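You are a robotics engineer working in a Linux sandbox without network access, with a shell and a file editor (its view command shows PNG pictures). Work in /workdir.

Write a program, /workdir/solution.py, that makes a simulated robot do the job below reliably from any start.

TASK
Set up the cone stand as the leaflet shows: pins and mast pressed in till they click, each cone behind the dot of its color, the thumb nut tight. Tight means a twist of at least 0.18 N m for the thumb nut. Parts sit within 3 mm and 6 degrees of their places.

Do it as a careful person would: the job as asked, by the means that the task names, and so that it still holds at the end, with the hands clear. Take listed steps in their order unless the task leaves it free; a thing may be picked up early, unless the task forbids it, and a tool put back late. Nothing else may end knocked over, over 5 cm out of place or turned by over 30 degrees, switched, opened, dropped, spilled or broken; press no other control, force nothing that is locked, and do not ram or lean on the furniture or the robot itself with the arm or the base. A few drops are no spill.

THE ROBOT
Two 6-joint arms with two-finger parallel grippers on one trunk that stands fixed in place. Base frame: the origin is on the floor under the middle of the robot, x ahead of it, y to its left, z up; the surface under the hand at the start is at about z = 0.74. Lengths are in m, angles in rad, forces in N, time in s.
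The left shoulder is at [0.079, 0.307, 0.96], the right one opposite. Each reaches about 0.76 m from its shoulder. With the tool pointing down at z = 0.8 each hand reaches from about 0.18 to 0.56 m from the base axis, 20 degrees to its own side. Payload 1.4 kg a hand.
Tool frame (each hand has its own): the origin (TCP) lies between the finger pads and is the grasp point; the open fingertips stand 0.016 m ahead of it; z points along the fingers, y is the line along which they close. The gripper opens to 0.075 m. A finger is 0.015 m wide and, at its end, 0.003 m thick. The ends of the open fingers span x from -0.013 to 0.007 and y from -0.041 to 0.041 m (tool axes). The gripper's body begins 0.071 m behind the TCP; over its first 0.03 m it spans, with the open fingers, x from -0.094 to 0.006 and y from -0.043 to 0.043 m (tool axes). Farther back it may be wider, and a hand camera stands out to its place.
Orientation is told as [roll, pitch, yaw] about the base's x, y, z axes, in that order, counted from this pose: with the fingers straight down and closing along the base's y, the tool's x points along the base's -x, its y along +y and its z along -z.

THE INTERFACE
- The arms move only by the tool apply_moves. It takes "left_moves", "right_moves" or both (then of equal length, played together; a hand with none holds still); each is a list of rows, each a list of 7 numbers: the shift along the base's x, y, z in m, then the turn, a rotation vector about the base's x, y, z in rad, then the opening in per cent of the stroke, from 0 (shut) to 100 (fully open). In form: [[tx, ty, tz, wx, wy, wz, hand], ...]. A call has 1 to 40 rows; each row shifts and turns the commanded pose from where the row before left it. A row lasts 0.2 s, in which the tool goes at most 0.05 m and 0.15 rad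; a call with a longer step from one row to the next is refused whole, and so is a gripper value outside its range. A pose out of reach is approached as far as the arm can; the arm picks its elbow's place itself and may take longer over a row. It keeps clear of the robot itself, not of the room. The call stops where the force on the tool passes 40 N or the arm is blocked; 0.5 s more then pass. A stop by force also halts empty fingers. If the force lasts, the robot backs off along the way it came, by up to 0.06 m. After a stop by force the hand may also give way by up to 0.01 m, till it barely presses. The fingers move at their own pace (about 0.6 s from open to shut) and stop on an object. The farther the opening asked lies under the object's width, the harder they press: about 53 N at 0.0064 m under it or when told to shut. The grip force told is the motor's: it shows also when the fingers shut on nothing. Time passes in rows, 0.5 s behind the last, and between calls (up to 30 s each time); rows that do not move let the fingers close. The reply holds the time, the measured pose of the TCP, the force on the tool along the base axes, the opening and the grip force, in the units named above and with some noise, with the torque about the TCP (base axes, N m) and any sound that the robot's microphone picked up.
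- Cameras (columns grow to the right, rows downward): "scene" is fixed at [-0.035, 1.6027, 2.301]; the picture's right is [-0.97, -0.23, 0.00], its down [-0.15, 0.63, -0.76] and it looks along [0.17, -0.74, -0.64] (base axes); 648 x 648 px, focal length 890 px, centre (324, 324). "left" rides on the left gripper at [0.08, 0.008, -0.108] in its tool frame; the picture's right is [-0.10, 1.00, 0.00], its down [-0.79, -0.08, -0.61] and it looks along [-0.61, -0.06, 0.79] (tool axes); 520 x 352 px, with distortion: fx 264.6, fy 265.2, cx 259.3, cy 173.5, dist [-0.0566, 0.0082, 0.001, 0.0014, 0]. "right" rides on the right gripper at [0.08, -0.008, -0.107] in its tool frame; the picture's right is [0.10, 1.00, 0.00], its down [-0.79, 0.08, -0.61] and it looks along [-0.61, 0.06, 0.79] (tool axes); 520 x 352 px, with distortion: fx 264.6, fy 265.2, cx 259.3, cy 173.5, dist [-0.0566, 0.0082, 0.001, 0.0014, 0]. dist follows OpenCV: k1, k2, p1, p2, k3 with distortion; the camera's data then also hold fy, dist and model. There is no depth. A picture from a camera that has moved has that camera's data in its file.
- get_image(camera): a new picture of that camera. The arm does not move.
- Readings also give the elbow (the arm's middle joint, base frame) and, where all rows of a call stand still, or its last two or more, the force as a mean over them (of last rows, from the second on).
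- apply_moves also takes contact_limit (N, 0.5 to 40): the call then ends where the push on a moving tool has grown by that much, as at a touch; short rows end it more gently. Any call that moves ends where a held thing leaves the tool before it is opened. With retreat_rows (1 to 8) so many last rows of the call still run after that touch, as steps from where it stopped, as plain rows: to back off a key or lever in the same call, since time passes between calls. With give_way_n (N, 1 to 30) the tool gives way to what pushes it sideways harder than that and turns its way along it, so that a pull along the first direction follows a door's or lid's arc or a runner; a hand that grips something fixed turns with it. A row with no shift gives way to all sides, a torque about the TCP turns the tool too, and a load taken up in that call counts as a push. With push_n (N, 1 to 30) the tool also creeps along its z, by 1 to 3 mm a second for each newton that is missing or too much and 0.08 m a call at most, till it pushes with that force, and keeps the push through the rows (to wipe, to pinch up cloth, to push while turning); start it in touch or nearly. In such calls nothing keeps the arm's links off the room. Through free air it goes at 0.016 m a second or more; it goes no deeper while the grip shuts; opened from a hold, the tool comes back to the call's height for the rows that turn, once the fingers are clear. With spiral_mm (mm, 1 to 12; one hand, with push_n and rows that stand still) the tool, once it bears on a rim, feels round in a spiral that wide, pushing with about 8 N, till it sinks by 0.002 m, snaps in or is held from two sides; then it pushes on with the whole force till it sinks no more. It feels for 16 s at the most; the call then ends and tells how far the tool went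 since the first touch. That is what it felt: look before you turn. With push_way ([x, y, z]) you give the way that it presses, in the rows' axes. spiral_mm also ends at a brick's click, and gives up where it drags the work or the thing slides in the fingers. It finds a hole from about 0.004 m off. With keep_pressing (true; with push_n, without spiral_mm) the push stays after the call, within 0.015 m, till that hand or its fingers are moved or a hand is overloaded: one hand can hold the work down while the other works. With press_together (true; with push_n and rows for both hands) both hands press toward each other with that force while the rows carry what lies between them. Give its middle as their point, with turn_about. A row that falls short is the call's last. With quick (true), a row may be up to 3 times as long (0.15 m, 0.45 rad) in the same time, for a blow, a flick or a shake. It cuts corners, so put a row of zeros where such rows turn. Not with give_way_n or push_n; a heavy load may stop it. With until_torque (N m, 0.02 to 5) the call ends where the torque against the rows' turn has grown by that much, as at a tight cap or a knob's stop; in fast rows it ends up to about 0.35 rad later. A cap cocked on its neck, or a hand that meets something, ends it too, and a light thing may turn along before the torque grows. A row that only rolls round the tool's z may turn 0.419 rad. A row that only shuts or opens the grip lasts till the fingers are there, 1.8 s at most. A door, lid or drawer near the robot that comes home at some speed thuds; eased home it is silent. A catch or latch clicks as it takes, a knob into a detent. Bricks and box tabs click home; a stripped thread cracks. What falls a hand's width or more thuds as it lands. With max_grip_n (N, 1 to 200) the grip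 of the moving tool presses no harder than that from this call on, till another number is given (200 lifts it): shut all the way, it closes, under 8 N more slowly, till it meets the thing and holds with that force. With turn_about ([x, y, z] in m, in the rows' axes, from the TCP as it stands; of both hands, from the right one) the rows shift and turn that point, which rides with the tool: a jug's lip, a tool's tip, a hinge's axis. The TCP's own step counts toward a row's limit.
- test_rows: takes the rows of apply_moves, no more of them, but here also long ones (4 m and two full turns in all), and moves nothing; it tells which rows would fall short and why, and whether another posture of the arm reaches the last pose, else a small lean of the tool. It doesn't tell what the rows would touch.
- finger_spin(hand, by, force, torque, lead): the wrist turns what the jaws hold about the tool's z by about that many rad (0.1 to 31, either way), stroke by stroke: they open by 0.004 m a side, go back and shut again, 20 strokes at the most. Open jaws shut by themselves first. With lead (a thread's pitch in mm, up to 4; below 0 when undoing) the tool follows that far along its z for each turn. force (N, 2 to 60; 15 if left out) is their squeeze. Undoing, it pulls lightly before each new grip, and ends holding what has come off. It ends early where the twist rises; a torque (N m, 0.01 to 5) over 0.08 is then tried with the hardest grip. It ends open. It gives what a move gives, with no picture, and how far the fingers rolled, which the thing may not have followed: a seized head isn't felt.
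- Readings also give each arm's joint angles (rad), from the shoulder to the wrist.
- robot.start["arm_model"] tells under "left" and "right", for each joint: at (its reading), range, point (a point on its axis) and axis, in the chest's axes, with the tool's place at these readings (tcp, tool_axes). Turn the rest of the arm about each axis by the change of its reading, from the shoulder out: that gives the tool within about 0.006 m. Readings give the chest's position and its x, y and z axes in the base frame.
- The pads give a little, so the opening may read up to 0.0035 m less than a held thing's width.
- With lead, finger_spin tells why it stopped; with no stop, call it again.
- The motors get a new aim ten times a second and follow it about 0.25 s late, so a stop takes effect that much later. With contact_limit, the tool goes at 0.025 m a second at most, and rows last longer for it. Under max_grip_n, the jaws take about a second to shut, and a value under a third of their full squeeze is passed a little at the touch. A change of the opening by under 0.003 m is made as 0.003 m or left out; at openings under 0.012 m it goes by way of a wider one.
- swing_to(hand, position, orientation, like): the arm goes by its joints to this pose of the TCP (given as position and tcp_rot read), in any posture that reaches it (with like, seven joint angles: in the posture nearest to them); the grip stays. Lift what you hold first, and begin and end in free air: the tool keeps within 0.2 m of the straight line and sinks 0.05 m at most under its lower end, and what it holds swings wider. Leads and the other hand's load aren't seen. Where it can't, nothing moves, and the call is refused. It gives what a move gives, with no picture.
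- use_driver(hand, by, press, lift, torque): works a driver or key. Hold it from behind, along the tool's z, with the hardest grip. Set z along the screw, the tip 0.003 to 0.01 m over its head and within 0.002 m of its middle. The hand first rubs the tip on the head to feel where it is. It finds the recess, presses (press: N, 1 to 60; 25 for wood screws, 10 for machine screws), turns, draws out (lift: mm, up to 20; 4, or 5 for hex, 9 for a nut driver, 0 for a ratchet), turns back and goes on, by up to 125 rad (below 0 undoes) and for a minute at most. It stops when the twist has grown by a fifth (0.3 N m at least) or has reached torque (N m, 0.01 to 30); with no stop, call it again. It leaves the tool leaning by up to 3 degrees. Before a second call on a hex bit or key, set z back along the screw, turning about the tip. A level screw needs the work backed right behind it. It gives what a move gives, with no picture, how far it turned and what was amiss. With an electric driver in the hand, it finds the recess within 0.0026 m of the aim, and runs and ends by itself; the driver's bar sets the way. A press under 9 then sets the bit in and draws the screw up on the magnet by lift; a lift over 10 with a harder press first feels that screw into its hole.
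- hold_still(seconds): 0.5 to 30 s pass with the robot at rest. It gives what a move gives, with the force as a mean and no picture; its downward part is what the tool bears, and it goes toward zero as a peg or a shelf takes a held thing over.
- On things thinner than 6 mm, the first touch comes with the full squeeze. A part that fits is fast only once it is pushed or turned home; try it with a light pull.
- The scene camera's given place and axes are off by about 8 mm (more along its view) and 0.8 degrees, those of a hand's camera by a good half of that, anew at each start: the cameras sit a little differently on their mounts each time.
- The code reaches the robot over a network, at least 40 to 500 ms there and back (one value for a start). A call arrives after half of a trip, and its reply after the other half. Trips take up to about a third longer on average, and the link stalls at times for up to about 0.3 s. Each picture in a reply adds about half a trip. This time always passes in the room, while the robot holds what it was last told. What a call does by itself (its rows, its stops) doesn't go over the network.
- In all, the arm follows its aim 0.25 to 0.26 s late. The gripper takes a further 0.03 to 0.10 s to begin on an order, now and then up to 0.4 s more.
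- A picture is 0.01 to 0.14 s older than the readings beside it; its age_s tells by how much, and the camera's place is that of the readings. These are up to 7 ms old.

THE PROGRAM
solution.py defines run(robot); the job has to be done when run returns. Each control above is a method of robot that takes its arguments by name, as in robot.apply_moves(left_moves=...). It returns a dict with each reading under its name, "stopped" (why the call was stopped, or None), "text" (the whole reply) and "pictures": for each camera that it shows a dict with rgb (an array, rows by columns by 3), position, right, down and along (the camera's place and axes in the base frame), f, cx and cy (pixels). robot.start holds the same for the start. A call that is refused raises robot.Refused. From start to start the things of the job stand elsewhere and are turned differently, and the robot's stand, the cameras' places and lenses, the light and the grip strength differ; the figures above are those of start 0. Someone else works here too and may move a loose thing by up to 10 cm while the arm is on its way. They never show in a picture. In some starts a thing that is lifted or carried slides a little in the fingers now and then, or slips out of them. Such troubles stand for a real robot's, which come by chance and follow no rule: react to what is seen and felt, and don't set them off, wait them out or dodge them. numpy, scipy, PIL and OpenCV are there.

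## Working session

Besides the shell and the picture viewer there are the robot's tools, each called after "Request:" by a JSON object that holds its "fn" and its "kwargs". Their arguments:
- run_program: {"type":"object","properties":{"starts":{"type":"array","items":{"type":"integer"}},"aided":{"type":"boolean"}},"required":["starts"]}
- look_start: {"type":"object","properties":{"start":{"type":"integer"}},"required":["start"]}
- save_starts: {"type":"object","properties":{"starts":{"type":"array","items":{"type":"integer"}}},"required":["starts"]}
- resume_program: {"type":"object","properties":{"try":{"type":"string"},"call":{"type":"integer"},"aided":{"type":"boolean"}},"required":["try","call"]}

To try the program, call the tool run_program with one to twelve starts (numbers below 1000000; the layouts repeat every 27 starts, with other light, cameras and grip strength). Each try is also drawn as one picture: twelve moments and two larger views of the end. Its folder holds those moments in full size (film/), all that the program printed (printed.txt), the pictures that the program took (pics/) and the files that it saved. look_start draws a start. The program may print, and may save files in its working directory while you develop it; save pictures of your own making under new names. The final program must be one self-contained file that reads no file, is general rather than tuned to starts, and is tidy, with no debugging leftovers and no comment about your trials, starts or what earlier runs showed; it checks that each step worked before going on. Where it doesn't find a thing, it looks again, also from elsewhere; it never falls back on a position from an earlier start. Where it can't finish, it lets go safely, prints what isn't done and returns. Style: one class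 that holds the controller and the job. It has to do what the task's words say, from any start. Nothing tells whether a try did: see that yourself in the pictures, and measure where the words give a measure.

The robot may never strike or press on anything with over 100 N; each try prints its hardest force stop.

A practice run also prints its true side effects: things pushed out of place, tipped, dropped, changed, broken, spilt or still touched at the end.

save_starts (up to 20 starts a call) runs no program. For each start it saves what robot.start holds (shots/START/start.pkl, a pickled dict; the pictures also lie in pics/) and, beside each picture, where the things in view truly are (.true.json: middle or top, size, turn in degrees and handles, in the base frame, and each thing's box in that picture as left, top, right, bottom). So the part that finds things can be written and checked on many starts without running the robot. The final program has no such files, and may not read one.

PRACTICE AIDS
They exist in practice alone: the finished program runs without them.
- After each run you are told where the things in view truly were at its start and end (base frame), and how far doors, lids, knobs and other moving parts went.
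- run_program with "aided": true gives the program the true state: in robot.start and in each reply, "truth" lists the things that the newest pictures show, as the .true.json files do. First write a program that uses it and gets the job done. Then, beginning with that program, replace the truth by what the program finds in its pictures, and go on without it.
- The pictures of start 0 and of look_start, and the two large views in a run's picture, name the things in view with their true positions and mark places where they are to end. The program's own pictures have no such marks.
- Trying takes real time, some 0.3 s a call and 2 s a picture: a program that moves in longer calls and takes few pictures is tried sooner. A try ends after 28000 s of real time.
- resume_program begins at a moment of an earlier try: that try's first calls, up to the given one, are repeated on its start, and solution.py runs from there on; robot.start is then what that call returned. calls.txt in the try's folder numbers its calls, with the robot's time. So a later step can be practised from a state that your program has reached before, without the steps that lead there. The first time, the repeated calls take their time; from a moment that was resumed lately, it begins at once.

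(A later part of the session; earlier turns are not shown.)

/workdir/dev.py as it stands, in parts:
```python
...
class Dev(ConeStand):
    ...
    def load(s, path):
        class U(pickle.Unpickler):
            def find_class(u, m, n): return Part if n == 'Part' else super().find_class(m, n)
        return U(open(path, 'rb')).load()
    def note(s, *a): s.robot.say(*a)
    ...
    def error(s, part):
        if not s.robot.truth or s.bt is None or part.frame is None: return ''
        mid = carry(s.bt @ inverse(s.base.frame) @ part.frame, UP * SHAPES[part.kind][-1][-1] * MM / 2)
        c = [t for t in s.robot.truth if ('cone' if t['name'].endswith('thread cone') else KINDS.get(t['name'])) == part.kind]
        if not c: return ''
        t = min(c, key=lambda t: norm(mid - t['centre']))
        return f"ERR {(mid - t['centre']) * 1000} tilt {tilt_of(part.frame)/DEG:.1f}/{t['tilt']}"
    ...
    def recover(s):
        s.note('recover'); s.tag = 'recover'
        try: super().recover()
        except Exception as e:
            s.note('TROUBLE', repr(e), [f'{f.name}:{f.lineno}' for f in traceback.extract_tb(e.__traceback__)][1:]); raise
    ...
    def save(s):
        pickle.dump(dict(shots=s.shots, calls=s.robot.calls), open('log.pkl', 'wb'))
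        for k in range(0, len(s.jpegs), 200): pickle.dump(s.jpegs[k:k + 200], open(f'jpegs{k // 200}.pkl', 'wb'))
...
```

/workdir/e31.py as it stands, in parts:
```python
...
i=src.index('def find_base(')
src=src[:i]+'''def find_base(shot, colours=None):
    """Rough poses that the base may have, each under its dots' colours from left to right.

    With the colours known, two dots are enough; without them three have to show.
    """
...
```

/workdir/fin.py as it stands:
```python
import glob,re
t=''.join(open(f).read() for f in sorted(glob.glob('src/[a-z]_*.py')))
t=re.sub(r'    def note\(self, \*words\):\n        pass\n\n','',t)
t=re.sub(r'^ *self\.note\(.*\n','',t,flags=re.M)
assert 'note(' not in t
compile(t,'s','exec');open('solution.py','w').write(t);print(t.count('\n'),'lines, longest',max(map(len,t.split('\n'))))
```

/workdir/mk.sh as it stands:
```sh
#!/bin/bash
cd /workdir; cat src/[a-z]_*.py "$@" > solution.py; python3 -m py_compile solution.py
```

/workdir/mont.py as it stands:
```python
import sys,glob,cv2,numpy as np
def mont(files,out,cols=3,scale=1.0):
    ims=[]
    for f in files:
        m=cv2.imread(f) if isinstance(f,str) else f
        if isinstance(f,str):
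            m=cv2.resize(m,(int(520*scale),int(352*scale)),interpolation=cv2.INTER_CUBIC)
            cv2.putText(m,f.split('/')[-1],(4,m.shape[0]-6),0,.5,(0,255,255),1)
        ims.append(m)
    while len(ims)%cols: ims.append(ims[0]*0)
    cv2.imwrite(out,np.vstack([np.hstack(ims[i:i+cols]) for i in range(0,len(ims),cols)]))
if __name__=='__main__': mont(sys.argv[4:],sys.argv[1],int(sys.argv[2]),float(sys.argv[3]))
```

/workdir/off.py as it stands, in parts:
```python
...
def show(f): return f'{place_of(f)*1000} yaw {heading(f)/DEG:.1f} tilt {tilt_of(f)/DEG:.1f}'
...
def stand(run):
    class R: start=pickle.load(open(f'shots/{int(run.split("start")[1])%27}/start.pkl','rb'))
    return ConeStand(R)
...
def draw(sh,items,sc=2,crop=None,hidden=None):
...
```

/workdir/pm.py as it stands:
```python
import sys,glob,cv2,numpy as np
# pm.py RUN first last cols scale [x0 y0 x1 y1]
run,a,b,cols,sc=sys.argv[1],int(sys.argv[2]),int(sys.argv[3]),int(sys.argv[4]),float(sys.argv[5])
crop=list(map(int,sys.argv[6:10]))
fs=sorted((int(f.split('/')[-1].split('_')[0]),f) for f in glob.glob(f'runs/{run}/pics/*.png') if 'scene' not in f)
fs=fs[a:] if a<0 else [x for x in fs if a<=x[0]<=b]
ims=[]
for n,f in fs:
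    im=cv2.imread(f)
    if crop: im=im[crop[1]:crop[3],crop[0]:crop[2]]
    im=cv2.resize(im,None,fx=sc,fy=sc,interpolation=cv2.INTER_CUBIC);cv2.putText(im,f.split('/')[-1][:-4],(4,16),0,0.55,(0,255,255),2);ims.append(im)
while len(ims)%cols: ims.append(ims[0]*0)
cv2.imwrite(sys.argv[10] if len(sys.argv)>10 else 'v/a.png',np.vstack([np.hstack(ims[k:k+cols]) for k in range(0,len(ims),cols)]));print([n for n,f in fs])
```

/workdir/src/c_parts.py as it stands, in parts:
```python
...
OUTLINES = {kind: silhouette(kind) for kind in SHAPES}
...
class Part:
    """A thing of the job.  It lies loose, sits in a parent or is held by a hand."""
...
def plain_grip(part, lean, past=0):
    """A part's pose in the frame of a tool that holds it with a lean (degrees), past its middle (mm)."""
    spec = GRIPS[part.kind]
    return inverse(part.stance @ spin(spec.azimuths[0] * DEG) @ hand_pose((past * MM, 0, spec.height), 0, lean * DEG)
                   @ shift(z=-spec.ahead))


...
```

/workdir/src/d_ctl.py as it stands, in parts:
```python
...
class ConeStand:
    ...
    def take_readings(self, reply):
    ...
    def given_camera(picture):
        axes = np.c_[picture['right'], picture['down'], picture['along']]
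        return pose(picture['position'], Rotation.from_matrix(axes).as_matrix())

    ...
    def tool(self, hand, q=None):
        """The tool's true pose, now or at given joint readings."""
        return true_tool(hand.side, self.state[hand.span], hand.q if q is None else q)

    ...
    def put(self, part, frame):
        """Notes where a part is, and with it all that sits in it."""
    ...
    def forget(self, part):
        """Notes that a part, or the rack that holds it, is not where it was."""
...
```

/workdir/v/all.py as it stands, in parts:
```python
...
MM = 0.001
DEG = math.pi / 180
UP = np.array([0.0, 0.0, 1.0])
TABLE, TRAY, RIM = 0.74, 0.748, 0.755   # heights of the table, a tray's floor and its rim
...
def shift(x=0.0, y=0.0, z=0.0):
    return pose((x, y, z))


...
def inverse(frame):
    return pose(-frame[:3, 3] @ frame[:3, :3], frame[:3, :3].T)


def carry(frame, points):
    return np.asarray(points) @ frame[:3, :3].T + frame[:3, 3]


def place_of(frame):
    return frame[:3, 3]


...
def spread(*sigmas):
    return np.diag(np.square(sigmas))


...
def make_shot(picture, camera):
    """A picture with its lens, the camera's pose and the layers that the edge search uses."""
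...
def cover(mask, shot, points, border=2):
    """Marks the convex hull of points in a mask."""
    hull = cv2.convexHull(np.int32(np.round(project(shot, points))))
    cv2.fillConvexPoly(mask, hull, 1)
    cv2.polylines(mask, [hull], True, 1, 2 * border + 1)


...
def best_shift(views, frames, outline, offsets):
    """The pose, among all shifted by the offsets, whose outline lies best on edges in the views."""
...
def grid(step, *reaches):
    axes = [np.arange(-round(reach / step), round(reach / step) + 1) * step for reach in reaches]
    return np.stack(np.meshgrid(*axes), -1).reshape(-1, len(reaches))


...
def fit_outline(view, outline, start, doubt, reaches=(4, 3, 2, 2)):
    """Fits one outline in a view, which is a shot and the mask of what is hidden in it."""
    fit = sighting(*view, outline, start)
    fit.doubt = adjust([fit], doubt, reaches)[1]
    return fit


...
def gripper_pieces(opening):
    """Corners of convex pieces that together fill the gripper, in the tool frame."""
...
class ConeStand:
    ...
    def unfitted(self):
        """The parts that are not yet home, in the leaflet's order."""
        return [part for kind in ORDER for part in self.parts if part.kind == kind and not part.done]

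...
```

View /workdir/v/a.png

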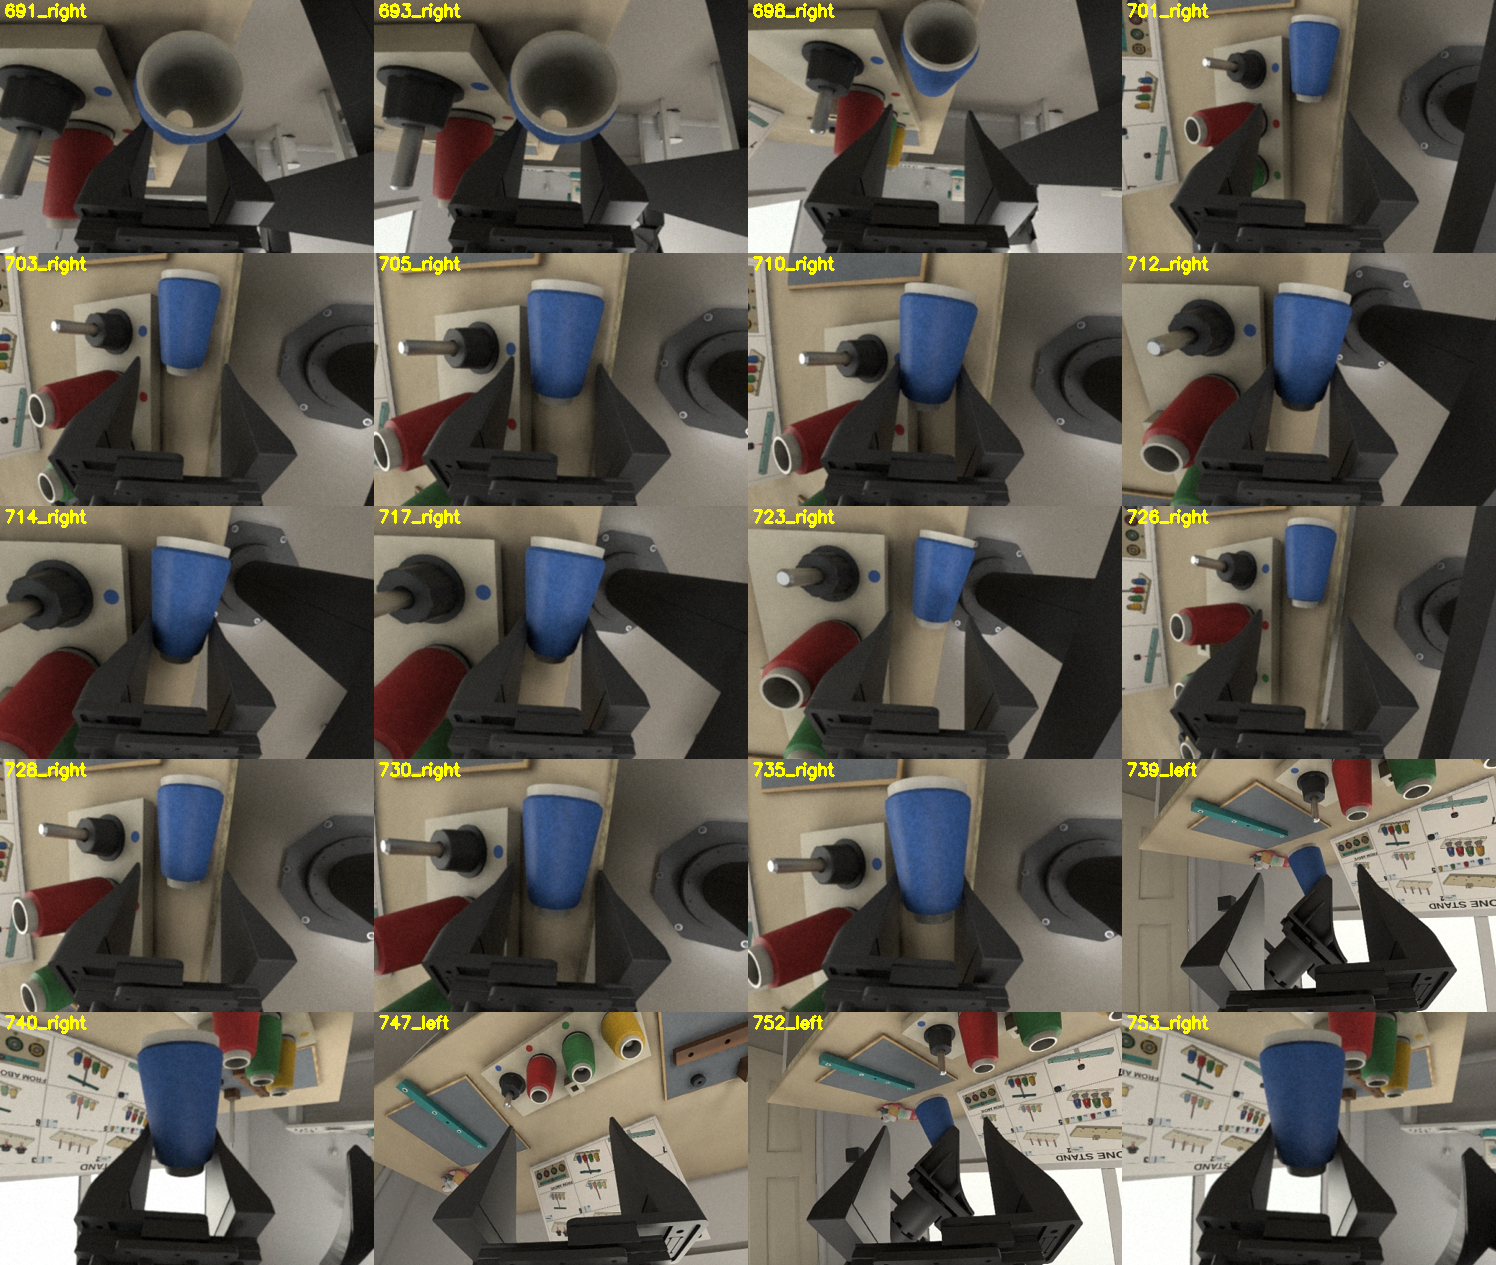

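```bash
cd /workdir && cat off.py; cat runs/047_start291/pics/740_right.json; sed -n 1,190p src/b_vis.py
```

```text
import pickle,json,glob,sys,time,__main__
import os;_src=''.join(open(f).read() for f in sorted(glob.glob('/workdir/src/[a-z]_*.py')));open(f'/workdir/v/all{os.getpid()}','w').write(_src);os.replace(f'/workdir/v/all{os.getpid()}','/workdir/v/all.py');exec(compile(_src,'/workdir/v/all.py','exec'))
from shots import load
from mont import mont
np.set_printoptions(precision=1, suppress=True, linewidth=170)
def show(f): return f'{place_of(f)*1000} yaw {heading(f)/DEG:.1f} tilt {tilt_of(f)/DEG:.1f}'
def wide(x): return x.copy() if len(x)==39 else np.r_[x[:15],0,0,0,x[15:30],0,0,0,x[30:]]
def widen(s):
    if len(s.state)==33:
        s.state=wide(s.state);k=np.r_[0:15,18:33,36:39];d=np.eye(39)*1e-12;d[np.ix_(k,k)]=s.doubt;s.doubt=d
        for i,h in enumerate(s.hands): h.span=slice(18*i,18*i+18)
def stand(run):
    class R: start=pickle.load(open(f'shots/{int(run.split("start")[1])%27}/start.pkl','rb'))
    return ConeStand(R)
def toshot(s,r,keep=False):
    h=s.hands[r['hand']=='right']
    if not keep: s.state=wide(r['state']); h.mount=r['mount']
    h.q=r['q'];h.opening=r['opening']
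    sh=make_shot(dict(rgb=r['rgb'],f=r['f'][0],fy=r['f'][1],cx=r['c'][0],cy=r['c'][1],dist=r['lens']),np.eye(4));sh.hand=h;sh.q=r['q'];sh.opening=r['opening'];o=s.other(h);oq=r.get('oq');oq=s.joints(o,r['other']) if oq is None else oq;o.q=oq;o.opening=r.get('oo',.075);sh.other=(o,oq,o.opening);s.mark_gripper(sh);sh.rec=r
    return sh
def draw(sh,items,sc=2,crop=None,hidden=None):
    m=cv2.resize(sh.rgb[...,::-1].copy(),None,fx=sc,fy=sc,interpolation=cv2.INTER_CUBIC)
    for frame,outline,col in items:
        _,px,_,_=trace(sh,frame,outline)
        for p,v in zip(px,in_view(sh,px,hidden)):
            if v: cv2.circle(m,tuple(np.int32((p+.5)*sc-.5+.5)),1,col,-1) if sc>2.5 else m.__setitem__((int((p[1]+.5)*sc),int((p[0]+.5)*sc)),col)
    if crop is not None:
        u,v,r=crop;M=np.float32([[1,0,-(u-r)*sc],[0,1,-(v-r)*sc]]).round();m=cv2.warpAffine(m,M,(int(2*r*sc),int(2*r*sc)))
    return m
KINDS = {'spool pin': 'pin', 'square mast': 'mast', 'cone holder': 'holder', 'thread guide bar': 'bar', 'thumb nut': 'nut'}
def tparts(truth):
    out=[]
    for t in truth or ():
        kind='cone' if t['name'].endswith('thread cone') else KINDS.get(t['name'])
        if kind:
            p=Part(kind,t['name'].split()[0] if kind=='cone' else None);p.frame=shift(*t['centre'])@spin((t['yaw']+90)*DEG)@shift(z=-t['size'][2]/2);p.tilt=t['tilt'];out.append(p)
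    return out
def residuals(sh,frame,outline,hidden=None,reach=3):
    pts,px,n,sd=trace(sh,frame,outline);o,c=find_edges(sh,px,n,sd,reach);v=in_view(sh,px,hidden)&(c>.08)
    d=carry(inverse(sh.camera),pts)[:,2]
    return carry(inverse(frame),pts)[v]*1000,(o*d/265*1000)[v],(n)[v]
import os
def survey_runs(): return [r for r in sorted(os.listdir('runs')) if r[:3] in('017','018','019') and os.path.getsize(f'runs/{r}/log.pkl')>3e6]
def load_survey(run,tags=('first','high','survey')):
    s=stand(run);L=load(run)['shots'];last=[r for r in L if r['tag']=='low'][0]
    s.state=wide(last['state']);s.colours=['yellow','green','red','blue'];s.put(s.base,on_table(*s.state[-3:]))
    for r in L: s.hands[r['hand']=='right'].mount=r['mount']
    shots=[toshot(s,r,True) for r in L if r['tag'] in tags]
    for h in s.hands: h.cream=np.median([np.median(sample(sh.smooth,px)[in_view(sh,px)],0) for sh in shots if sh.hand is h for px in[project(sh,carry(s.base.frame,PLAIN))] if in_view(sh,px).sum()>8],0)
    T={}
    for r in L:
        for t in r['truth']: T[t['name'],tuple(np.round(t['centre'][:2],2))]=t
    b=[t for t in T.values() if 'stand base' in t['name']][0]
    G=s.base.frame@inverse(shift(*b['centre'][:2],TABLE)@spin((b['yaw']+90)*DEG))
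    P=tparts(T.values())
    for p in P: p.frame=G@p.frame
    return s,shots,P
def true_things(k):
    T={}
    for c in('scene','left','right'):
        for th in json.load(open(f'shots/{k}/pics/000_{c}.true.json'))['things']: T[(th['name'],tuple(th['centre']))]=th
    return list(T.values())
def true_stand(k):
    s=stand(f'start{k}');T=true_things(k);P=tparts(T);s.colours=['yellow','green','red','blue'];s.ceiling=TRAY;s.places=s.all_places();s.rims=[floor(.7)]
    b=[t for t in T if 'stand base' in t['name']][0];s.put(s.base,shift(*b['centre'][:2],TABLE)@spin((b['yaw']+90)*DEG))
    pins=sorted([place_of(p.frame) for p in P if p.kind=='pin'],key=lambda p:p[1]);d=pins[-1]-pins[0]
    s.put(s.rack,shift(*np.mean(pins,0)[:2],TRAY)@spin(math.atan2(-d[0],d[1])))
    for p in s.lost():
        c=[q for q in P if q.kind==p.kind and q.colour==p.colour]
        if c: P.remove(c[0]);f=c[0].frame;s.put(p,f@spin(wrap(heading(f),math.pi)-heading(f)))
        else: s.parts.remove(p)
    for h in s.hands: h.q=s.joints(h,hand_pose((0.24,-0.45*h.side,1.03),-0.6*h.side,20*DEG));h.aim=h.read=s.tool(h)
    return s
def load_sv(k):
    s=stand(f'start{k}');s.__dict__.update(pickle.load(open(f'v/sv_start{k}.pkl','rb')));widen(s);s.block=s.parts[3];s.ceiling=TRAY;s.places=s.all_places();s.rims=s.rims or [floor(.7)]
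    for p in s.parts: p.place=None;p.refits=0;p.moves=0
    for h in s.hands: h.q=s.joints(h,hand_pose((0.24,-0.45*h.side,1.03),-0.6*h.side,20*DEG));h.aim=h.read=s.tool(h)
    return s
def topmap(s,sc=1):
    m=np.zeros(s.bare.shape+(3,),np.uint8);m[s.bare]=(90,140,170);m[s.tray]=(150,120,100)
    pts=np.c_[CELLS.reshape(-1,2)]
    for b in s.blocks():
        x,y,yaw,hx,hy,r,lo,hi=b;d=pts-(x,y)
        ins=np.hypot(np.maximum(abs(d@(math.cos(yaw),math.sin(yaw)))-hx,0),np.maximum(abs(d@(-math.sin(yaw),math.cos(yaw)))-hy,0))<=r
        ins=ins.reshape(m.shape[:2]);m[ins]=m[ins]*.4+np.array((255,255,255) if hi<.77 and hy>.14 else (0,0,200))*.6
    return cv2.resize(m[::-1,::-1],None,fx=sc,fy=sc,interpolation=cv2.INTER_NEAREST)
__main__.Part=Part
import types
sys.modules['partmod']=types.ModuleType('partmod');sys.modules['partmod'].Part=Part
def from_cp(path):  # noqa
    s=stand(path.split('/')[1]);s.__dict__.update(pickle.load(open(path,'rb')));widen(s);s.block=s.parts[3];s.failures=getattr(s,"failures",[]);s.levels=np.where(s.tray,TRAY,TABLE);[p.__dict__.setdefault("origin",None) for p in s.parts];return s
def at_shot(s,r):
    s.state=wide(r['state'])
    for h,m in zip(s.hands,r['mounts']): h.mount=m;h.load=None
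    for p,d in zip(s.parts,r['parts']):
        p.frame,p.seat,p.grip,p.done=d['frame'],d['seat'],d['grip'],d['done'];p.hold=d.get('hold',p.grip);p.doubt=d.get("doubt");p.parent=None if d['parent'] is None else s.parts[d['parent']]
        p.hand=d['hand'] and s.hands[d['hand']=='right']
        if p.hand: p.hand.load=p
    sh=toshot(s,r);sh.hand.cream=r['cream'];return sh
{"position": [0.3308, -0.1464, 0.9455], "right": [-0.8133, 0.5817, -0.0094], "down": [0.0352, 0.0653, 0.9972], "along": [0.5807, 0.8108, -0.0735], "f": 264.6, "cx": 259.3, "cy": 173.5, "fy": 265.2, "dist": [-0.0566, 0.0082, 0.001, 0.0014, 0], "model": "radial", "age_s": 0.043}
# --------------------------------------------------------------------------------- pictures

def make_shot(picture, camera):
    """A picture with its lens, the camera's pose and the layers that the edge search uses."""
    rgb = np.ascontiguousarray(picture['rgb'])
    smooth = cv2.GaussianBlur(rgb.astype(np.float32), (0, 0), 0.8)
    logs = cv2.GaussianBlur(np.log(smooth + 15), (0, 0), 1.0)
    return Record(rgb=rgb, smooth=smooth, camera=camera, hidden=np.zeros(rgb.shape[:2], np.uint8),
                  slope_u=cv2.Sobel(logs, -1, 1, 0) / 8, slope_v=cv2.Sobel(logs, -1, 0, 1) / 8,
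                  focal=np.array([picture['f'], picture.get('fy', picture['f'])]),
                  centre=np.array([picture['cx'], picture['cy']]),
                  lens=np.array(picture.get('dist', np.zeros(5)), float))


def project(shot, points):
    """Pixels of points; those far outside the view all land outside the picture."""
    local = carry(inverse(shot.camera), points)
    flat = np.clip(local[..., :2] / np.maximum(local[..., 2:], 1e-3), -1.6, 1.6)
    x, y = flat[..., 0], flat[..., 1]
    k1, k2, p1, p2, k3 = shot.lens
    r = x * x + y * y
    gain = 1 + r * (k1 + r * (k2 + r * k3))
    bent = np.stack([x * gain + 2 * p1 * x * y + p2 * (r + 2 * x * x),
                     y * gain + 2 * p2 * x * y + p1 * (r + 2 * y * y)], -1)
    return bent * shot.focal + shot.centre


def rays(shot, pixels):
    matrix = np.array([[shot.focal[0], 0, shot.centre[0]], [0, shot.focal[1], shot.centre[1]],
                       [0, 0, 1]])
    flat = cv2.undistortPoints(np.reshape(pixels, (-1, 1, 2)).astype(float), matrix, shot.lens)
    return np.c_[flat[:, 0], np.ones(len(flat))] @ shot.camera[:3, :3].T


def on_level(shot, pixels, height):
    """Where the rays of pixels meet a level plane."""
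    way, eye = rays(shot, pixels), place_of(shot.camera)
    return eye + way * (height - eye[2]) / np.minimum(way[:, 2:], -1e-3)


def sample(layer, pixels):
    grid = np.float32(pixels).reshape(-1, pixels.shape[-2], 2)
    values = cv2.remap(layer, grid, None, cv2.INTER_LINEAR)
    return values.reshape(pixels.shape[:-1] + layer.shape[2:])


def in_view(shot, pixels, hidden=None):
    hidden = shot.hidden if hidden is None else hidden
    size = np.array(hidden.shape[::-1])
    index = np.clip(np.round(pixels), 0, size - 1).astype(int)
    inside = ((pixels > 3) & (pixels < size - 4)).all(-1)
    return inside & (hidden[index[..., 1], index[..., 0]] == 0)


def cover(mask, shot, points, border=2):
    """Marks the convex hull of points in a mask."""
    hull = cv2.convexHull(np.int32(np.round(project(shot, points))))
    cv2.fillConvexPoly(mask, hull, 1)
    cv2.polylines(mask, [hull], True, 1, 2 * border + 1)


# An outline is an array of rows (point, tangent, shade).  Seen from the camera, it runs
# counterclockwise round what it bounds; shade is 1 where that is darker than its surround,
# -1 where it is lighter and 0 where it may be either.

def line(start, end, count, shade=0):
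    start, end = np.array(start, float), np.array(end, float)
    steps = (np.arange(count)[:, None] + 1) / (count + 1)
    return np.c_[start + steps * (end - start), np.tile([*unit(end - start), shade], (count, 1))]


def arc(centre, radius, count, shade=0, middle=0.0, half=math.pi):
    angles = middle + half * (2 * np.arange(count) + 1 - count) / count
    out = np.c_[np.cos(angles), np.sin(angles), np.zeros(count)]
    return np.c_[centre + radius * out, np.cross(UP, out), np.full(count, shade)]


def frame_lines(centre, half_x, half_y, counts, shade=0):
    corners = centre + np.array([[1, -1, 0], [1, 1, 0], [-1, 1, 0], [-1, -1, 0]]) * (half_x, half_y, 0)
    return np.vstack([line(corners[i], corners[(i + 1) % 4], counts[i % 2], shade) for i in range(4)])


def trace(shot, frame, outline):
    """Points, pixels, outward normals and shades of an outline at a pose."""
    rows = outline(carry(inverse(frame), place_of(shot.camera)))
    points = carry(frame, rows[:, :3])
    pixels = project(shot, points)
    along = unit(project(shot, points + 1e-4 * rows[:, 3:6] @ frame[:3, :3].T) - pixels)
    return points, pixels, np.c_[-along[:, 1], along[:, 0]], rows[:, 6]


def edge_strength(shot, pixels, normals, shades):
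    """0 to 1: how clearly an edge of the right direction and shade lies at each pixel."""
    du, dv = sample(shot.slope_u, pixels), sample(shot.slope_v, pixels)
    across = du * normals[:, :1] + dv * normals[:, 1:]
    along = dv * normals[:, :1] - du * normals[:, 1:]
    right_way = across.sum(-1) * shades >= 0
    return np.clip((norm(across) - 0.7 * norm(along)) * right_way / 0.08, 0, 1)


def best_shift(views, frames, outline, offsets):
    """The pose, among all shifted by the offsets, whose outline lies best on edges in the views."""
    def scores(frame, shot, hidden):
        points, _, normals, shades = trace(shot, frame, outline)
        pixels = project(shot, points + offsets[:, None])
        seen = in_view(shot, pixels, hidden)
        return (edge_strength(shot, pixels, normals, shades) * seen).sum(1) / (
            0.7 * seen.sum(1) + 0.3 * seen.sum(1).max() + 1)

    table = np.array([sum(scores(frame, *view) for view in views) for frame in frames])
    row, column = np.unravel_index(table.argmax(), table.shape)
    return pose(offsets[column]) @ frames[row]


def grid(step, *reaches):
    axes = [np.arange(-round(reach / step), round(reach / step) + 1) * step for reach in reaches]
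    return np.stack(np.meshgrid(*axes), -1).reshape(-1, len(reaches))


def find_edges(shot, pixels, normals, shades, reach):
    """Offset along each normal of the strongest edge within reach, and its contrast."""
    steps = np.arange(-reach - 1, reach + 1.01, 0.5)
    profile = sample(shot.smooth, pixels[:, None] + steps[:, None] * normals[:, None])
    rise = profile[:, 2:] - profile[:, :-2]
    height = norm(rise) * (rise.sum(-1) * shades[:, None] >= 0)
    steps = steps[1:-1]
    peak = (height[:, 1:-1] >= height[:, :-2]) & (height[:, 1:-1] >= height[:, 2:])
    best = (peak * height[:, 1:-1] / (1 + (steps[1:-1] / reach) ** 2)).argmax(1)
    rows = np.arange(len(pixels))
    before, top, after = height[rows, best], height[rows, best + 1], height[rows, best + 2]
    offsets = steps[best + 1] + 0.25 * (before - after) / np.minimum(before - 2 * top + after, -1e-6)
    found = peak[rows, best]
    return np.where(found, offsets, 0), found * top / (profile[rows, best + 2].mean(-1) + 15)


def sighting(shot, hidden, outline, frame, lever=np.eye(6)):
    """An outline that should show at a pose in a shot; the lever turns the unknowns into its move."""
    return Record(shot=shot, hidden=hidden, outline=outline, frame=frame, lever=lever)


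def adjust(sights, doubt, reaches=(5, 4, 3, 2, 2)):
    """Finds the unknowns that lay all sights' outlines on edges; doubt is their covariance before.

    Light and blur make things look a little wider or slimmer, so each sight's swell is fitted too.
    Returns the unknowns and their covariance.  Each sight is left with its fitted pose, the count of
    its points in view, and the number and the share of those that found an edge.
    """
    size = len(doubt)
    known = block_diag(np.linalg.inv(doubt), np.eye(len(sights)) / 0.6 ** 2)
    state = np.zeros(len(known))

    def misses(k, extra=0.0):
        sight = sights[k]
        frame = sight.frame @ nudge(sight.lever @ state[:size] + extra)
        return ((project(sight.shot, carry(frame, sight.points)) - sight.goals) * sight.normals).sum(1) + state[size + k]

    for reach in reaches:
        for sight in sights:
            frame = sight.frame @ nudge(sight.lever @ state[:size])
            points, pixels, normals, shades = trace(sight.shot, frame, sight.outline)
            offsets, contrast = find_edges(sight.shot, pixels, normals, shades, reach)
            seen = in_view(sight.shot, pixels, sight.hidden)
            sight.points, sight.normals = carry(inverse(frame), points)[seen], normals[seen]
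            sight.goals = (pixels + offsets[:, None] * normals)[seen]
            sight.trust = np.clip((contrast[seen] - 0.03) / 0.12, 0, 1)
        for _ in range(3):
            information, pull = known, known @ state
            for k, sight in enumerate(sights):
                miss = misses(k)
                slopes = np.zeros((len(state), len(miss)))
                slopes[:size] = sight.lever.T @ [(misses(k, 1e-5 * axis) - miss) / 1e-5 for axis in np.eye(6)]
                slopes[size + k] = 1
                weighted = slopes * sight.trust / (1 + (3 * miss / reach) ** 2) ** 2 / 0.6 ** 2
                information, pull = information + weighted @ slopes.T, pull + weighted @ miss
            state = state - np.linalg.solve(information, pull)
            state[size:] = np.clip(state[size:], -1, 1)
    for k, sight in enumerate(sights):
        sight.count, sight.hits = len(sight.trust), int(((abs(misses(k)) < 0.8) & (sight.trust > 0.15)).sum())
        sight.share, sight.frame = sight.hits / max(sight.count, 1), sight.frame @ nudge(sight.lever @ state[:size])
    return state[:size], np.linalg.inv(information)[:size, :size]


def fit_outline(view, outline, start, doubt, reaches=(4, 3, 2, 2)):
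    """Fits one outline in a view, which is a shot and the mask of what is hidden in it."""
    fit = sighting(*view, outline, start)
    fit.doubt = adjust([fit], doubt, reaches)[1]
    return fit
```

```bash
cd /workdir && cat > t84.py <<'EOF'
from off import *
s=stand('start21');h=s.hands[1]
def pic(run,n,name):
    j=json.load(open(f'runs/{run}/pics/{n:03d}_{name}.json'));j['rgb']=cv2.imread(f'runs/{run}/pics/{n:03d}_{name}.png')[...,::-1]
    sh=make_shot(j,s.given_camera(j));return sh
cone=Part('cone','blue');ims=[]
for n in (710,712,717,735,740,753):
    sh=pic('047_start291',n,'right');tool=sh.camera@inverse(h.mount)
    for piece in gripper_pieces(0.045): cover(sh.hidden,sh,carry(tool,piece))
    view=(sh,sh.hidden);res=[]
    for lean in range(20,121,10):
        f=best_shift([view],[tool@plain_grip(cone,lean)],OUTLINES['cone'],grid(2*MM,.024,.008,.024)@tool[:3,:3].T)
        fit=fit_outline(view,OUTLINES['cone'],f,spread(*[.004]*3,.1,.1,.1),(5,4,3,2,2))
        res.append((fit.share,fit))
    fit=max(res,key=lambda r:r[0])[1];g=inverse(tool)@fit.frame
    print(n,'share %.2f'%fit.share,fit.count,'tool',place_of(tool)*1000,'tool z',tool[:3,2]*100,'| axis in tool',g[:3,2]*100,'grip point',carry(g,UP*.066)*1000,'|',show(fit.frame),[round(r[0],2) for r in res])
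    ims.append(draw(sh,[(fit.frame,OUTLINES['cone'],(0,255,255))],1.0))
for lean in (50,56,62,68,75,90): print(lean,plain_grip(cone,lean)[:3,2]*100)
EOF
python3 t84.py; sed -n 668,702p runs/047_start291/calls.txt | tr '\n' ';'
```

```text
710 share 0.74 163 tool [309.9 -26.8 791.7] tool z [ 41.  -49.4 -76.7] | axis in tool [-92.9  -6.3 -36.6] grip point [-11.1  -3.9   6.6] | [311.4 -85.6 790.3] yaw -16.1 tilt 95.9 [0.34, 0.4, 0.39, 0.43, 0.74, 0.66, 0.63, 0.59, 0.37, 0.4, 0.4]
712 share 0.68 173 tool [307.1 -17.2 815.2] tool z [ -1.9 -24.  -97. ] | axis in tool [-90.7  -4.9 -41.8] grip point [-4.9 -3.4  0.5] | [310.5 -77.2 801. ] yaw 106.7 tilt 79.2 [0.37, 0.3, 0.46, 0.52, 0.68, 0.53, 0.59, 0.58, 0.51, 0.33, 0.42]
717 share 0.57 163 tool [301.7 -18.8 780.1] tool z [ -3.5 -29.9 -95.4] | axis in tool [-99.8  -2.3  -6.5] grip point [-16.4  -1.7  18.7] | [305.5 -72.6 772.8] yaw -113.1 tilt 103.5 [0.32, 0.35, 0.43, 0.47, 0.51, 0.54, 0.55, 0.57, 0.38, 0.39, 0.41]
735 share 0.56 171 tool [296.2 -26.9 781.5] tool z [ 36.  -48.8 -79.5] | axis in tool [-60.4   1.9 -79.6] grip point [-1.5 -1.5 -3. ] | [308.8 -84.6 760.4] yaw 46.4 tilt 69.1 [0.47, 0.55, 0.56, 0.42, 0.42, 0.46, 0.35, 0.43, 0.43, 0.43, 0.27]
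740 share 0.61 185 tool [409.1 -38.1 932.2] tool z [ 43.9  60.1 -66.9] | axis in tool [-99.7   2.    8. ] grip point [-3.1 -0.3 -7.1] | [376.  -77.1 893.9] yaw 50.4 tilt 46.7 [0.4, 0.39, 0.43, 0.41, 0.6, 0.3, 0.32, 0.61, 0.56, 0.32, 0.31]
753 share 0.60 173 tool [403.9 -32.5 931.5] tool z [ 42.   61.7 -66.6] | axis in tool [-85.5   8.5 -51.2] grip point [-3.9 -2.5 -6.2] | [398.8 -46.9 873.6] yaw 51.0 tilt 11.0 [0.35, 0.38, 0.38, 0.45, 0.6, 0.34, 0.4, 0.46, 0.49, 0.38, 0.33]
50 [-76.6   0.  -64.3]
56 [-82.9   0.  -55.9]
62 [-88.3   0.  -46.9]
68 [-92.7   0.  -37.5]
75 [-96.6   0.  -25.9]
90 [-100.    0.   -0.]
668 1169.0 s apply_moves;669 1171.1 s apply_moves;670 1171.2 s get_image;671 1173.1 s apply_moves;672 1173.2 s get_image;673 1174.8 s apply_moves;674 1174.9 s get_image;675 1176.0 s apply_moves;676 1177.0 s apply_moves;677 1180.0 s apply_moves;678 1181.4 s apply_moves;679 1181.5 s get_image;680 1184.4 s apply_moves;681 1192.8 s apply_moves;682 1197.1 s apply_moves;683 1197.2 s get_image;684 1197.4 s get_image;685 1199.4 s apply_moves;686 1200.2 s apply_moves;687 1203.9 s apply_moves;688 1204.9 s apply_moves;689 1209.6 s apply_moves;690 1213.1 s apply_moves;691 1213.2 s get_image;692 1216.7 s apply_moves;693 1222.9 s apply_moves;694 1227.3 s apply_moves;695 1227.6 s get_image;696 1227.8 s get_image;697 1230.1 s apply_moves;698 1230.9 s apply_moves;699 1234.5 s apply_moves;700 1235.5 s apply_moves;701 1240.6 s apply_moves;702 1243.9 s apply_moves;
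```

```bash
cd /workdir
python3 - <<'EOF'
import cv2,numpy as np
ims=[cv2.imread(f'runs/047_start{k}/film.png')[600:1000,60:560] for k in (295,298,300)]
ims=[cv2.resize(cv2.imread(sorted(__import__('glob').glob(f'runs/047_start{k}/film/11_*'))[0]),None,fx=1,fy=1) for k in (295,298,300)]
print([i.shape for i in ims])
import glob
row=[]
for k in (295,298,300):
    fs=sorted((int(f.split('/')[-1].split('_')[0]),f) for f in glob.glob(f'runs/047_start{k}/pics/*.png') if 'scene' not in f)[-2:]
    row.append(np.vstack([cv2.imread(f) for n,f in fs]))
top=np.hstack([cv2.resize(i,(520,520)) for i in ims])
cv2.imwrite('v/a.png',np.vstack([top,np.hstack(row)]))
EOF
```

```text
[(400, 640, 3), (400, 640, 3), (400, 640, 3)]
```

View /workdir/v/a.png

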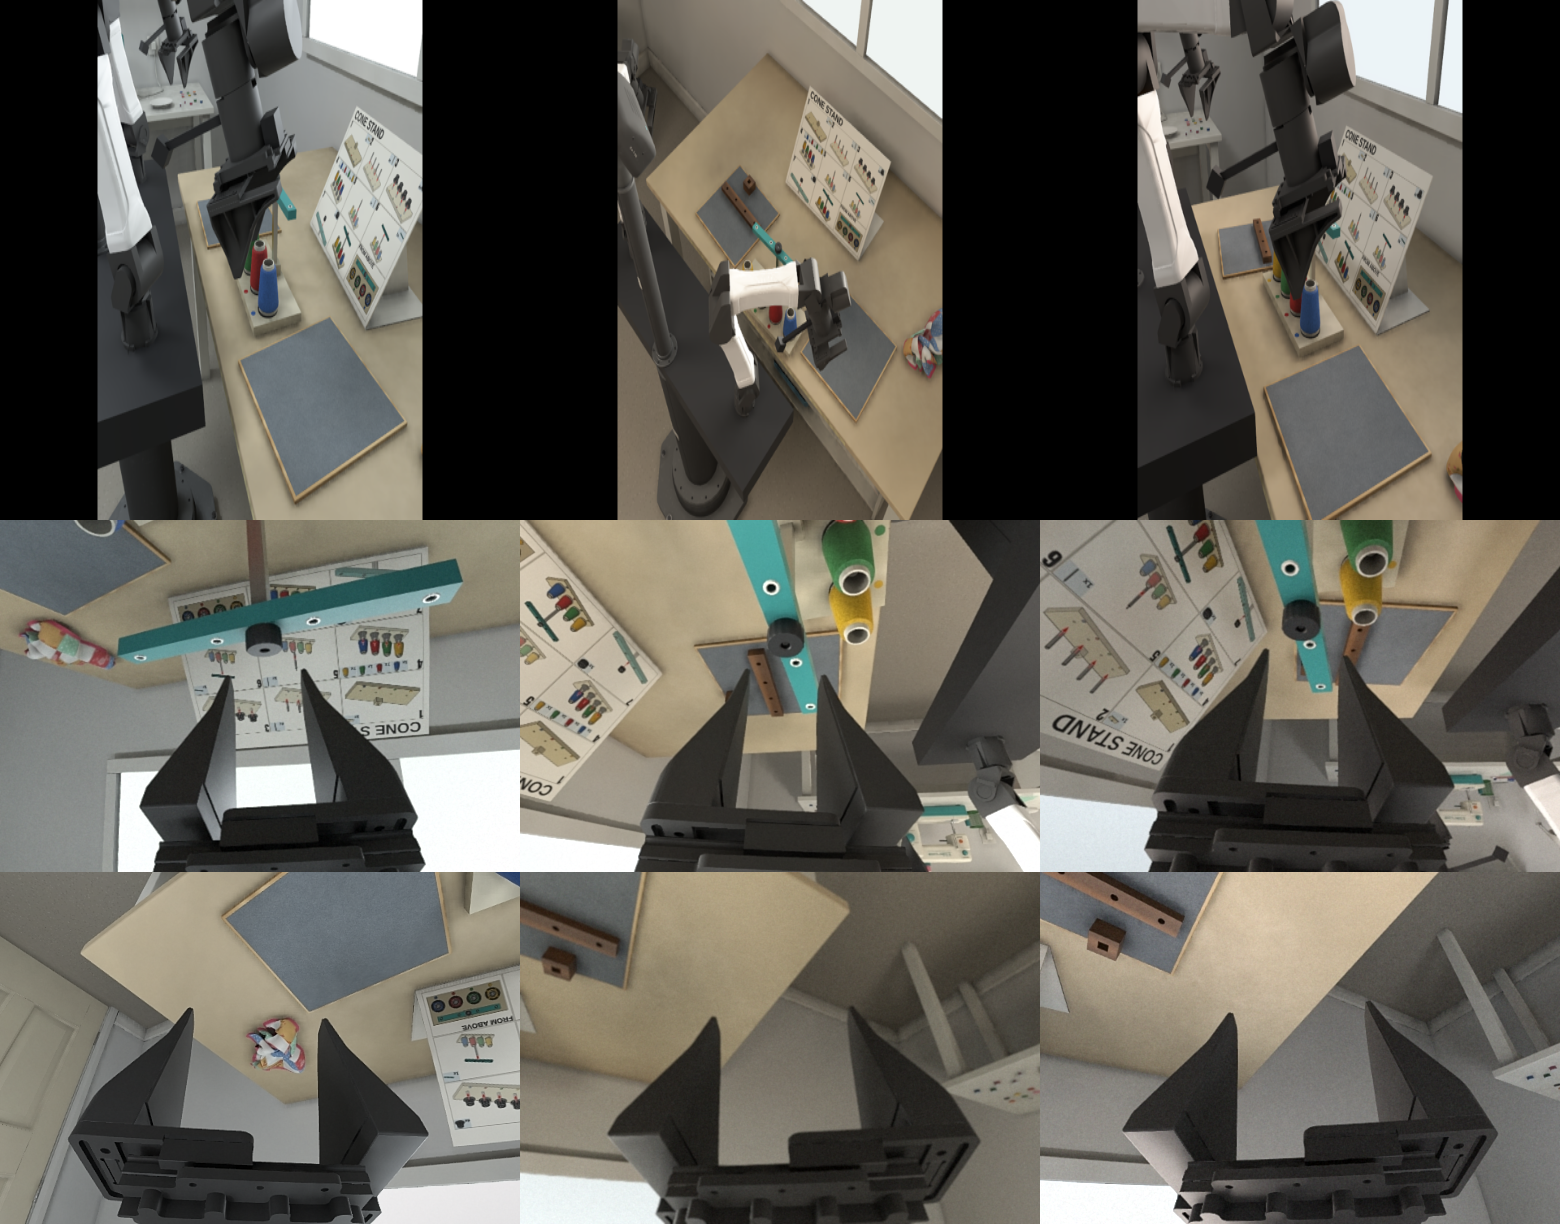

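```bash
cd /workdir && python3 pm.py 047_start295 -12 0 4 0.6; ./mk.sh dev.py
```

```text
[694, 698, 701, 702, 704, 705, 709, 710, 712, 713, 866, 867]
```

View /workdir/v/a.png

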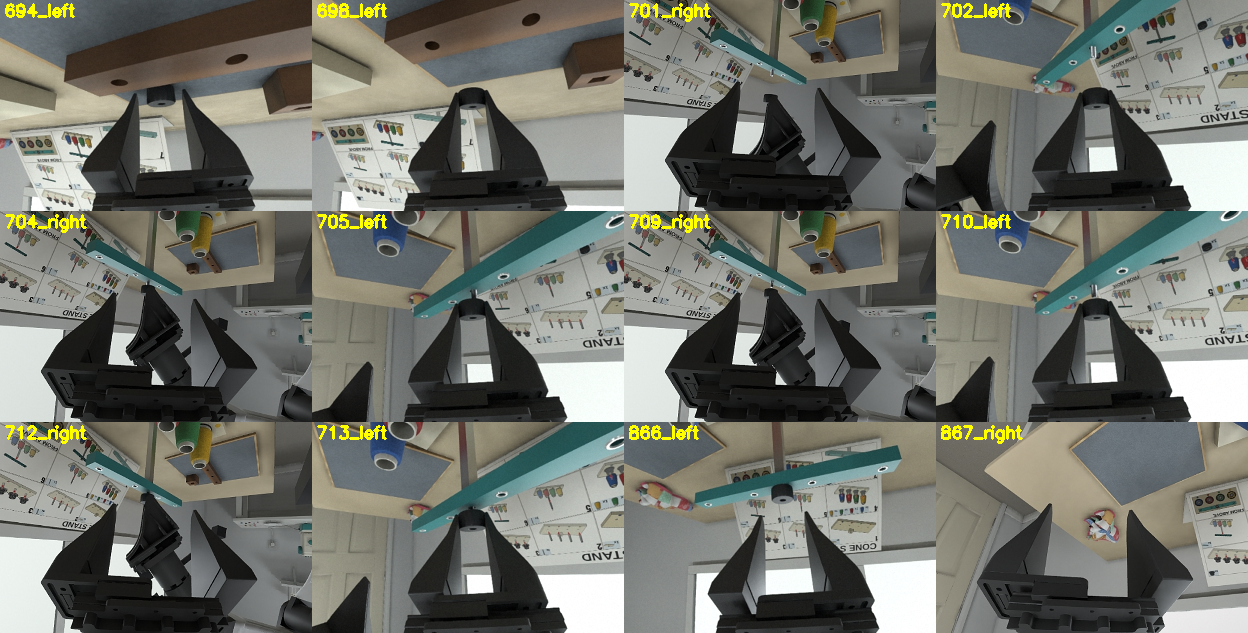

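Request:
{"fn": "run_program", "kwargs": {"starts": [291], "aided": true}}

```text
start 291: the program ran to its end; ended at 1466 s after 836 calls; force stops 0; side effects: none; picture: runs/048_start291/film.png
truly, at the start (base frame, m): cone stand base middle [0.502, 0.076, 0.762], turned -85.0 degrees; cone holder middle [0.34, 0.176, 0.755], turned -177.0 degrees; yellow thread cone middle [0.557, -0.328, 0.791], turned -93.0 degrees; cone holder middle [0.601, 0.607, 0.755], turned 99.0 degrees; green thread cone middle [0.474, -0.179, 0.791], turned -93.0 degrees; cone holder middle [0.367, -0.023, 0.755], turned -102.0 degrees; red thread cone middle [0.458, -0.313, 0.791], turned -93.0 degrees; cone holder middle [0.598, 0.507, 0.763], turned 43.0 degrees; blue thread cone middle [0.575, -0.147, 0.791], turned -39.0 degrees; thread guide bar middle [0.416, -0.237, 0.756], turned -179.0 degrees; spool pin middle [0.486, 0.475, 0.793], turned -90.0 degrees; spool pin middle [0.486, 0.415, 0.793], turned -90.0 degrees; spool pin middle [0.486, 0.355, 0.793], turned -90.0 degrees; spool pin middle [0.486, 0.295, 0.793], turned -90.0 degrees; square mast middle [0.566, 0.415, 0.843], turned -90.0 degrees; thumb nut middle [0.561, 0.315, 0.755], turned -90.0 degrees
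truly, at the end (base frame, m): cone stand base middle [0.409, 0.067, 0.762], turned -83.0 degrees; cone holder middle [0.398, 0.029, 0.776], turned 151.0 degrees; yellow thread cone middle [0.383, 0.172, 0.807], turned -48.0 degrees; cone holder middle [0.381, 0.172, 0.776], turned 45.0 degrees; green thread cone middle [0.389, 0.1, 0.807], turned -45.0 degrees; cone holder middle [0.406, -0.043, 0.776], turned -81.0 degrees; red thread cone middle [0.399, 0.028, 0.807], turned 3.0 degrees; blue thread cone middle [0.407, -0.044, 0.807], turned 14.0 degrees; thread guide bar middle [0.452, 0.072, 0.931], turned -83.0 degrees; square mast middle [0.452, 0.072, 0.856], turned -173.0 degrees; thumb nut middle [0.452, 0.072, 0.947], turned -115.0 degrees; cone stand pin parts board middle [0.466, 0.385, 0.759], turned -90.0 degrees; cone stand thread parts board middle [0.476, -0.254, 0.744], turned -93.0 degrees
Trouble: there is no room to take the socket that way.
The cone stand is set up.
```

```bash
cd /workdir
grep -nE "checkpoint|TROUBLE|GRASP" runs/048_start291/log.txt | cut -c1-170 | tail -22; sed -n 636,668p runs/047_start291/calls.txt | tr '\n' ';'; ls runs/047_start291/pics | grep png | awk -F_ '$1>=600 && $1<=700' | tr '\n' ' '
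```

```text
273:[314 t534] GRASP holder  right az 345 lean 12 follow 1 roll 0 past 0 ease 0.97 [ 387.5 -159.5  748.4] yaw 0.4 tilt 0.6
303:[346 t588] checkpoint 07_holder call 346 cpu 112
304:[346 t588] GRASP holder  left az 105 lean 35 follow 1 roll 0 past 0 ease 0.68 [598.1 505.1 745.4] yaw -89.9 tilt 1.4
336:[386 t656] checkpoint 08_holder call 386 cpu 123
337:[386 t656] GRASP holder  left az 120 lean 41 follow 1 roll 0 past 0 ease 0.65 [595.1 600.1 743.9] yaw -90.1 tilt 0.4
363:[419 t711] checkpoint 09_cone call 419 cpu 131
364:[419 t711] GRASP cone yellow right az 90 lean 36 follow 1 roll 0 past 0 ease 0.74 [ 551.6 -327.5  746.5] yaw -90.1 tilt 0.6
391:[452 t767] checkpoint 10_cone call 452 cpu 140
392:[452 t767] GRASP cone green right az 105 lean 30 follow 1 roll 0 past 0 ease 0.80 [ 469.5 -179.3  747.4] yaw -89.9 tilt 0.7
419:[484 t819] checkpoint 11_cone call 484 cpu 151
420:[484 t819] GRASP cone red right az 75 lean 15 follow 1 roll 0 past 0 ease 0.96 [ 451.4 -315.1  745.6] yaw -87.1 tilt 1.5
446:[513 t869] checkpoint 12_cone call 513 cpu 163
447:[513 t869] GRASP cone blue right az 105 lean 23 follow 1 roll 0 past 0 ease 0.86 [ 567.5 -151.   746.1] yaw -90.0 tilt 0.9
475:[544 t922] checkpoint 13_mast call 544 cpu 174
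476:[544 t922] GRASP mast  left az 0 lean 31 follow 1 roll 0 past 0 ease 0.79 [564.8 415.1 745.7] yaw -0.3 tilt 0.9
530:[599 t1030] checkpoint 14_bar call 599 cpu 197
531:[599 t1030] GRASP bar  right az 90 lean 15 follow 1 roll 0 past 0 ease 0.75 [ 412.8 -239.1  743.1] yaw -89.1 tilt 6.3
548:[620 t1069] checkpoint 15_bar call 620 cpu 202
549:[620 t1069] GRASP bar  left az 270 lean 30 follow 1 roll 0 past 0 ease 0.75 [293.3 -26.6 741.1] yaw -0.3 tilt 1.6
574:[656 t1126] checkpoint 16_nut call 656 cpu 209
575:[656 t1126] GRASP nut  left az 90 lean 20 follow 1 roll 0 past 0 ease 0.99 [562.3 313.7 744.4] yaw -90.1 tilt 0.5
663:[834 t1460] checkpoint 17_end call 834 cpu 217
636 1115.7 s get_image;637 1122.4 s apply_moves;638 1122.5 s get_image;639 1125.4 s apply_moves;640 1127.1 s apply_moves;641 1128.1 s apply_moves;642 1129.7 s apply_moves;643 1129.8 s get_image;644 1131.2 s apply_moves;645 1136.0 s apply_moves;646 1136.1 s get_image;647 1137.6 s apply_moves;648 1137.7 s get_image;649 1139.3 s apply_moves;650 1139.4 s get_image;651 1140.5 s apply_moves;652 1141.5 s apply_moves;653 1144.2 s apply_moves;654 1145.6 s apply_moves;655 1145.7 s get_image;656 1149.8 s apply_moves;657 1149.9 s get_image;658 1153.8 s apply_moves;659 1153.9 s get_image;660 1158.5 s apply_moves;661 1160.7 s apply_moves;662 1160.8 s get_image;663 1163.7 s apply_moves;664 1164.5 s apply_moves;665 1165.5 s apply_moves;666 1167.1 s apply_moves;667 1167.2 s get_image;668 1169.0 s apply_moves;601_right.png 603_right.png 607_right.png 620_left.png 622_left.png 625_right.png 627_right.png 630_left.png 634_right.png 637_right.png 639_right.png 647_left.png 649_left.png 652_right.png 654_right.png 657_left.png 661_right.png 664_right.png 672_left.png 676_right.png 678_right.png 680_right.png 685_right.png 689_right.png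 691_right.png 693_right.png 698_right.png 
```

```bash
cd /workdir && cat > x14.py <<'EOF'

RESUME = ['/workdir/runs/048_start291/cp_12_cone.pkl']; MAX_TROUBLES = 6; LIMIT = 1900
STOP = lambda s, a: s.unfitted()[0].kind != 'cone'
class Gripper(Dev):
    def measure(s, part, place=None, lookouts=(), most=1):
        try: super().measure(part, place, lookouts, most)
        finally:
            for name in ('grip', 'hold'):
                g = getattr(part, name); s.note('     ', name, f'lean {math.atan2(-g[0, 2], -g[2, 2]) / DEG:.1f} side {g[1, 2] / DEG:.1f}', carry(g, UP * 0.066) * 1000, s.error(part))
    def spare_place(s, part):
        s.note('  SPARE for held'); return super().spare_place(part)
def run(robot):
    s = Gripper(robot)
    try:
        s.troubles = []; s.take_readings(robot.start); s.robot.n = s.robot.first = 667
        for hand in s.hands: hand.aim, hand.adrift = hand.read, True
        cone = s.unfitted()[0]; cone.moves = 3; s.put(cone, shift(0.31, -0.06, TABLE)); s.forget(cone); s.hands[1].order = 80.0; s.recover()
        s.run()
    except Stop: pass
    except Exception as e: print('CRASH', repr(e)); s.note('CRASH', traceback.format_exc())
    finally: s.save()
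EOF
./mk.sh dev.py x14.py
```

```text
(no output)
```

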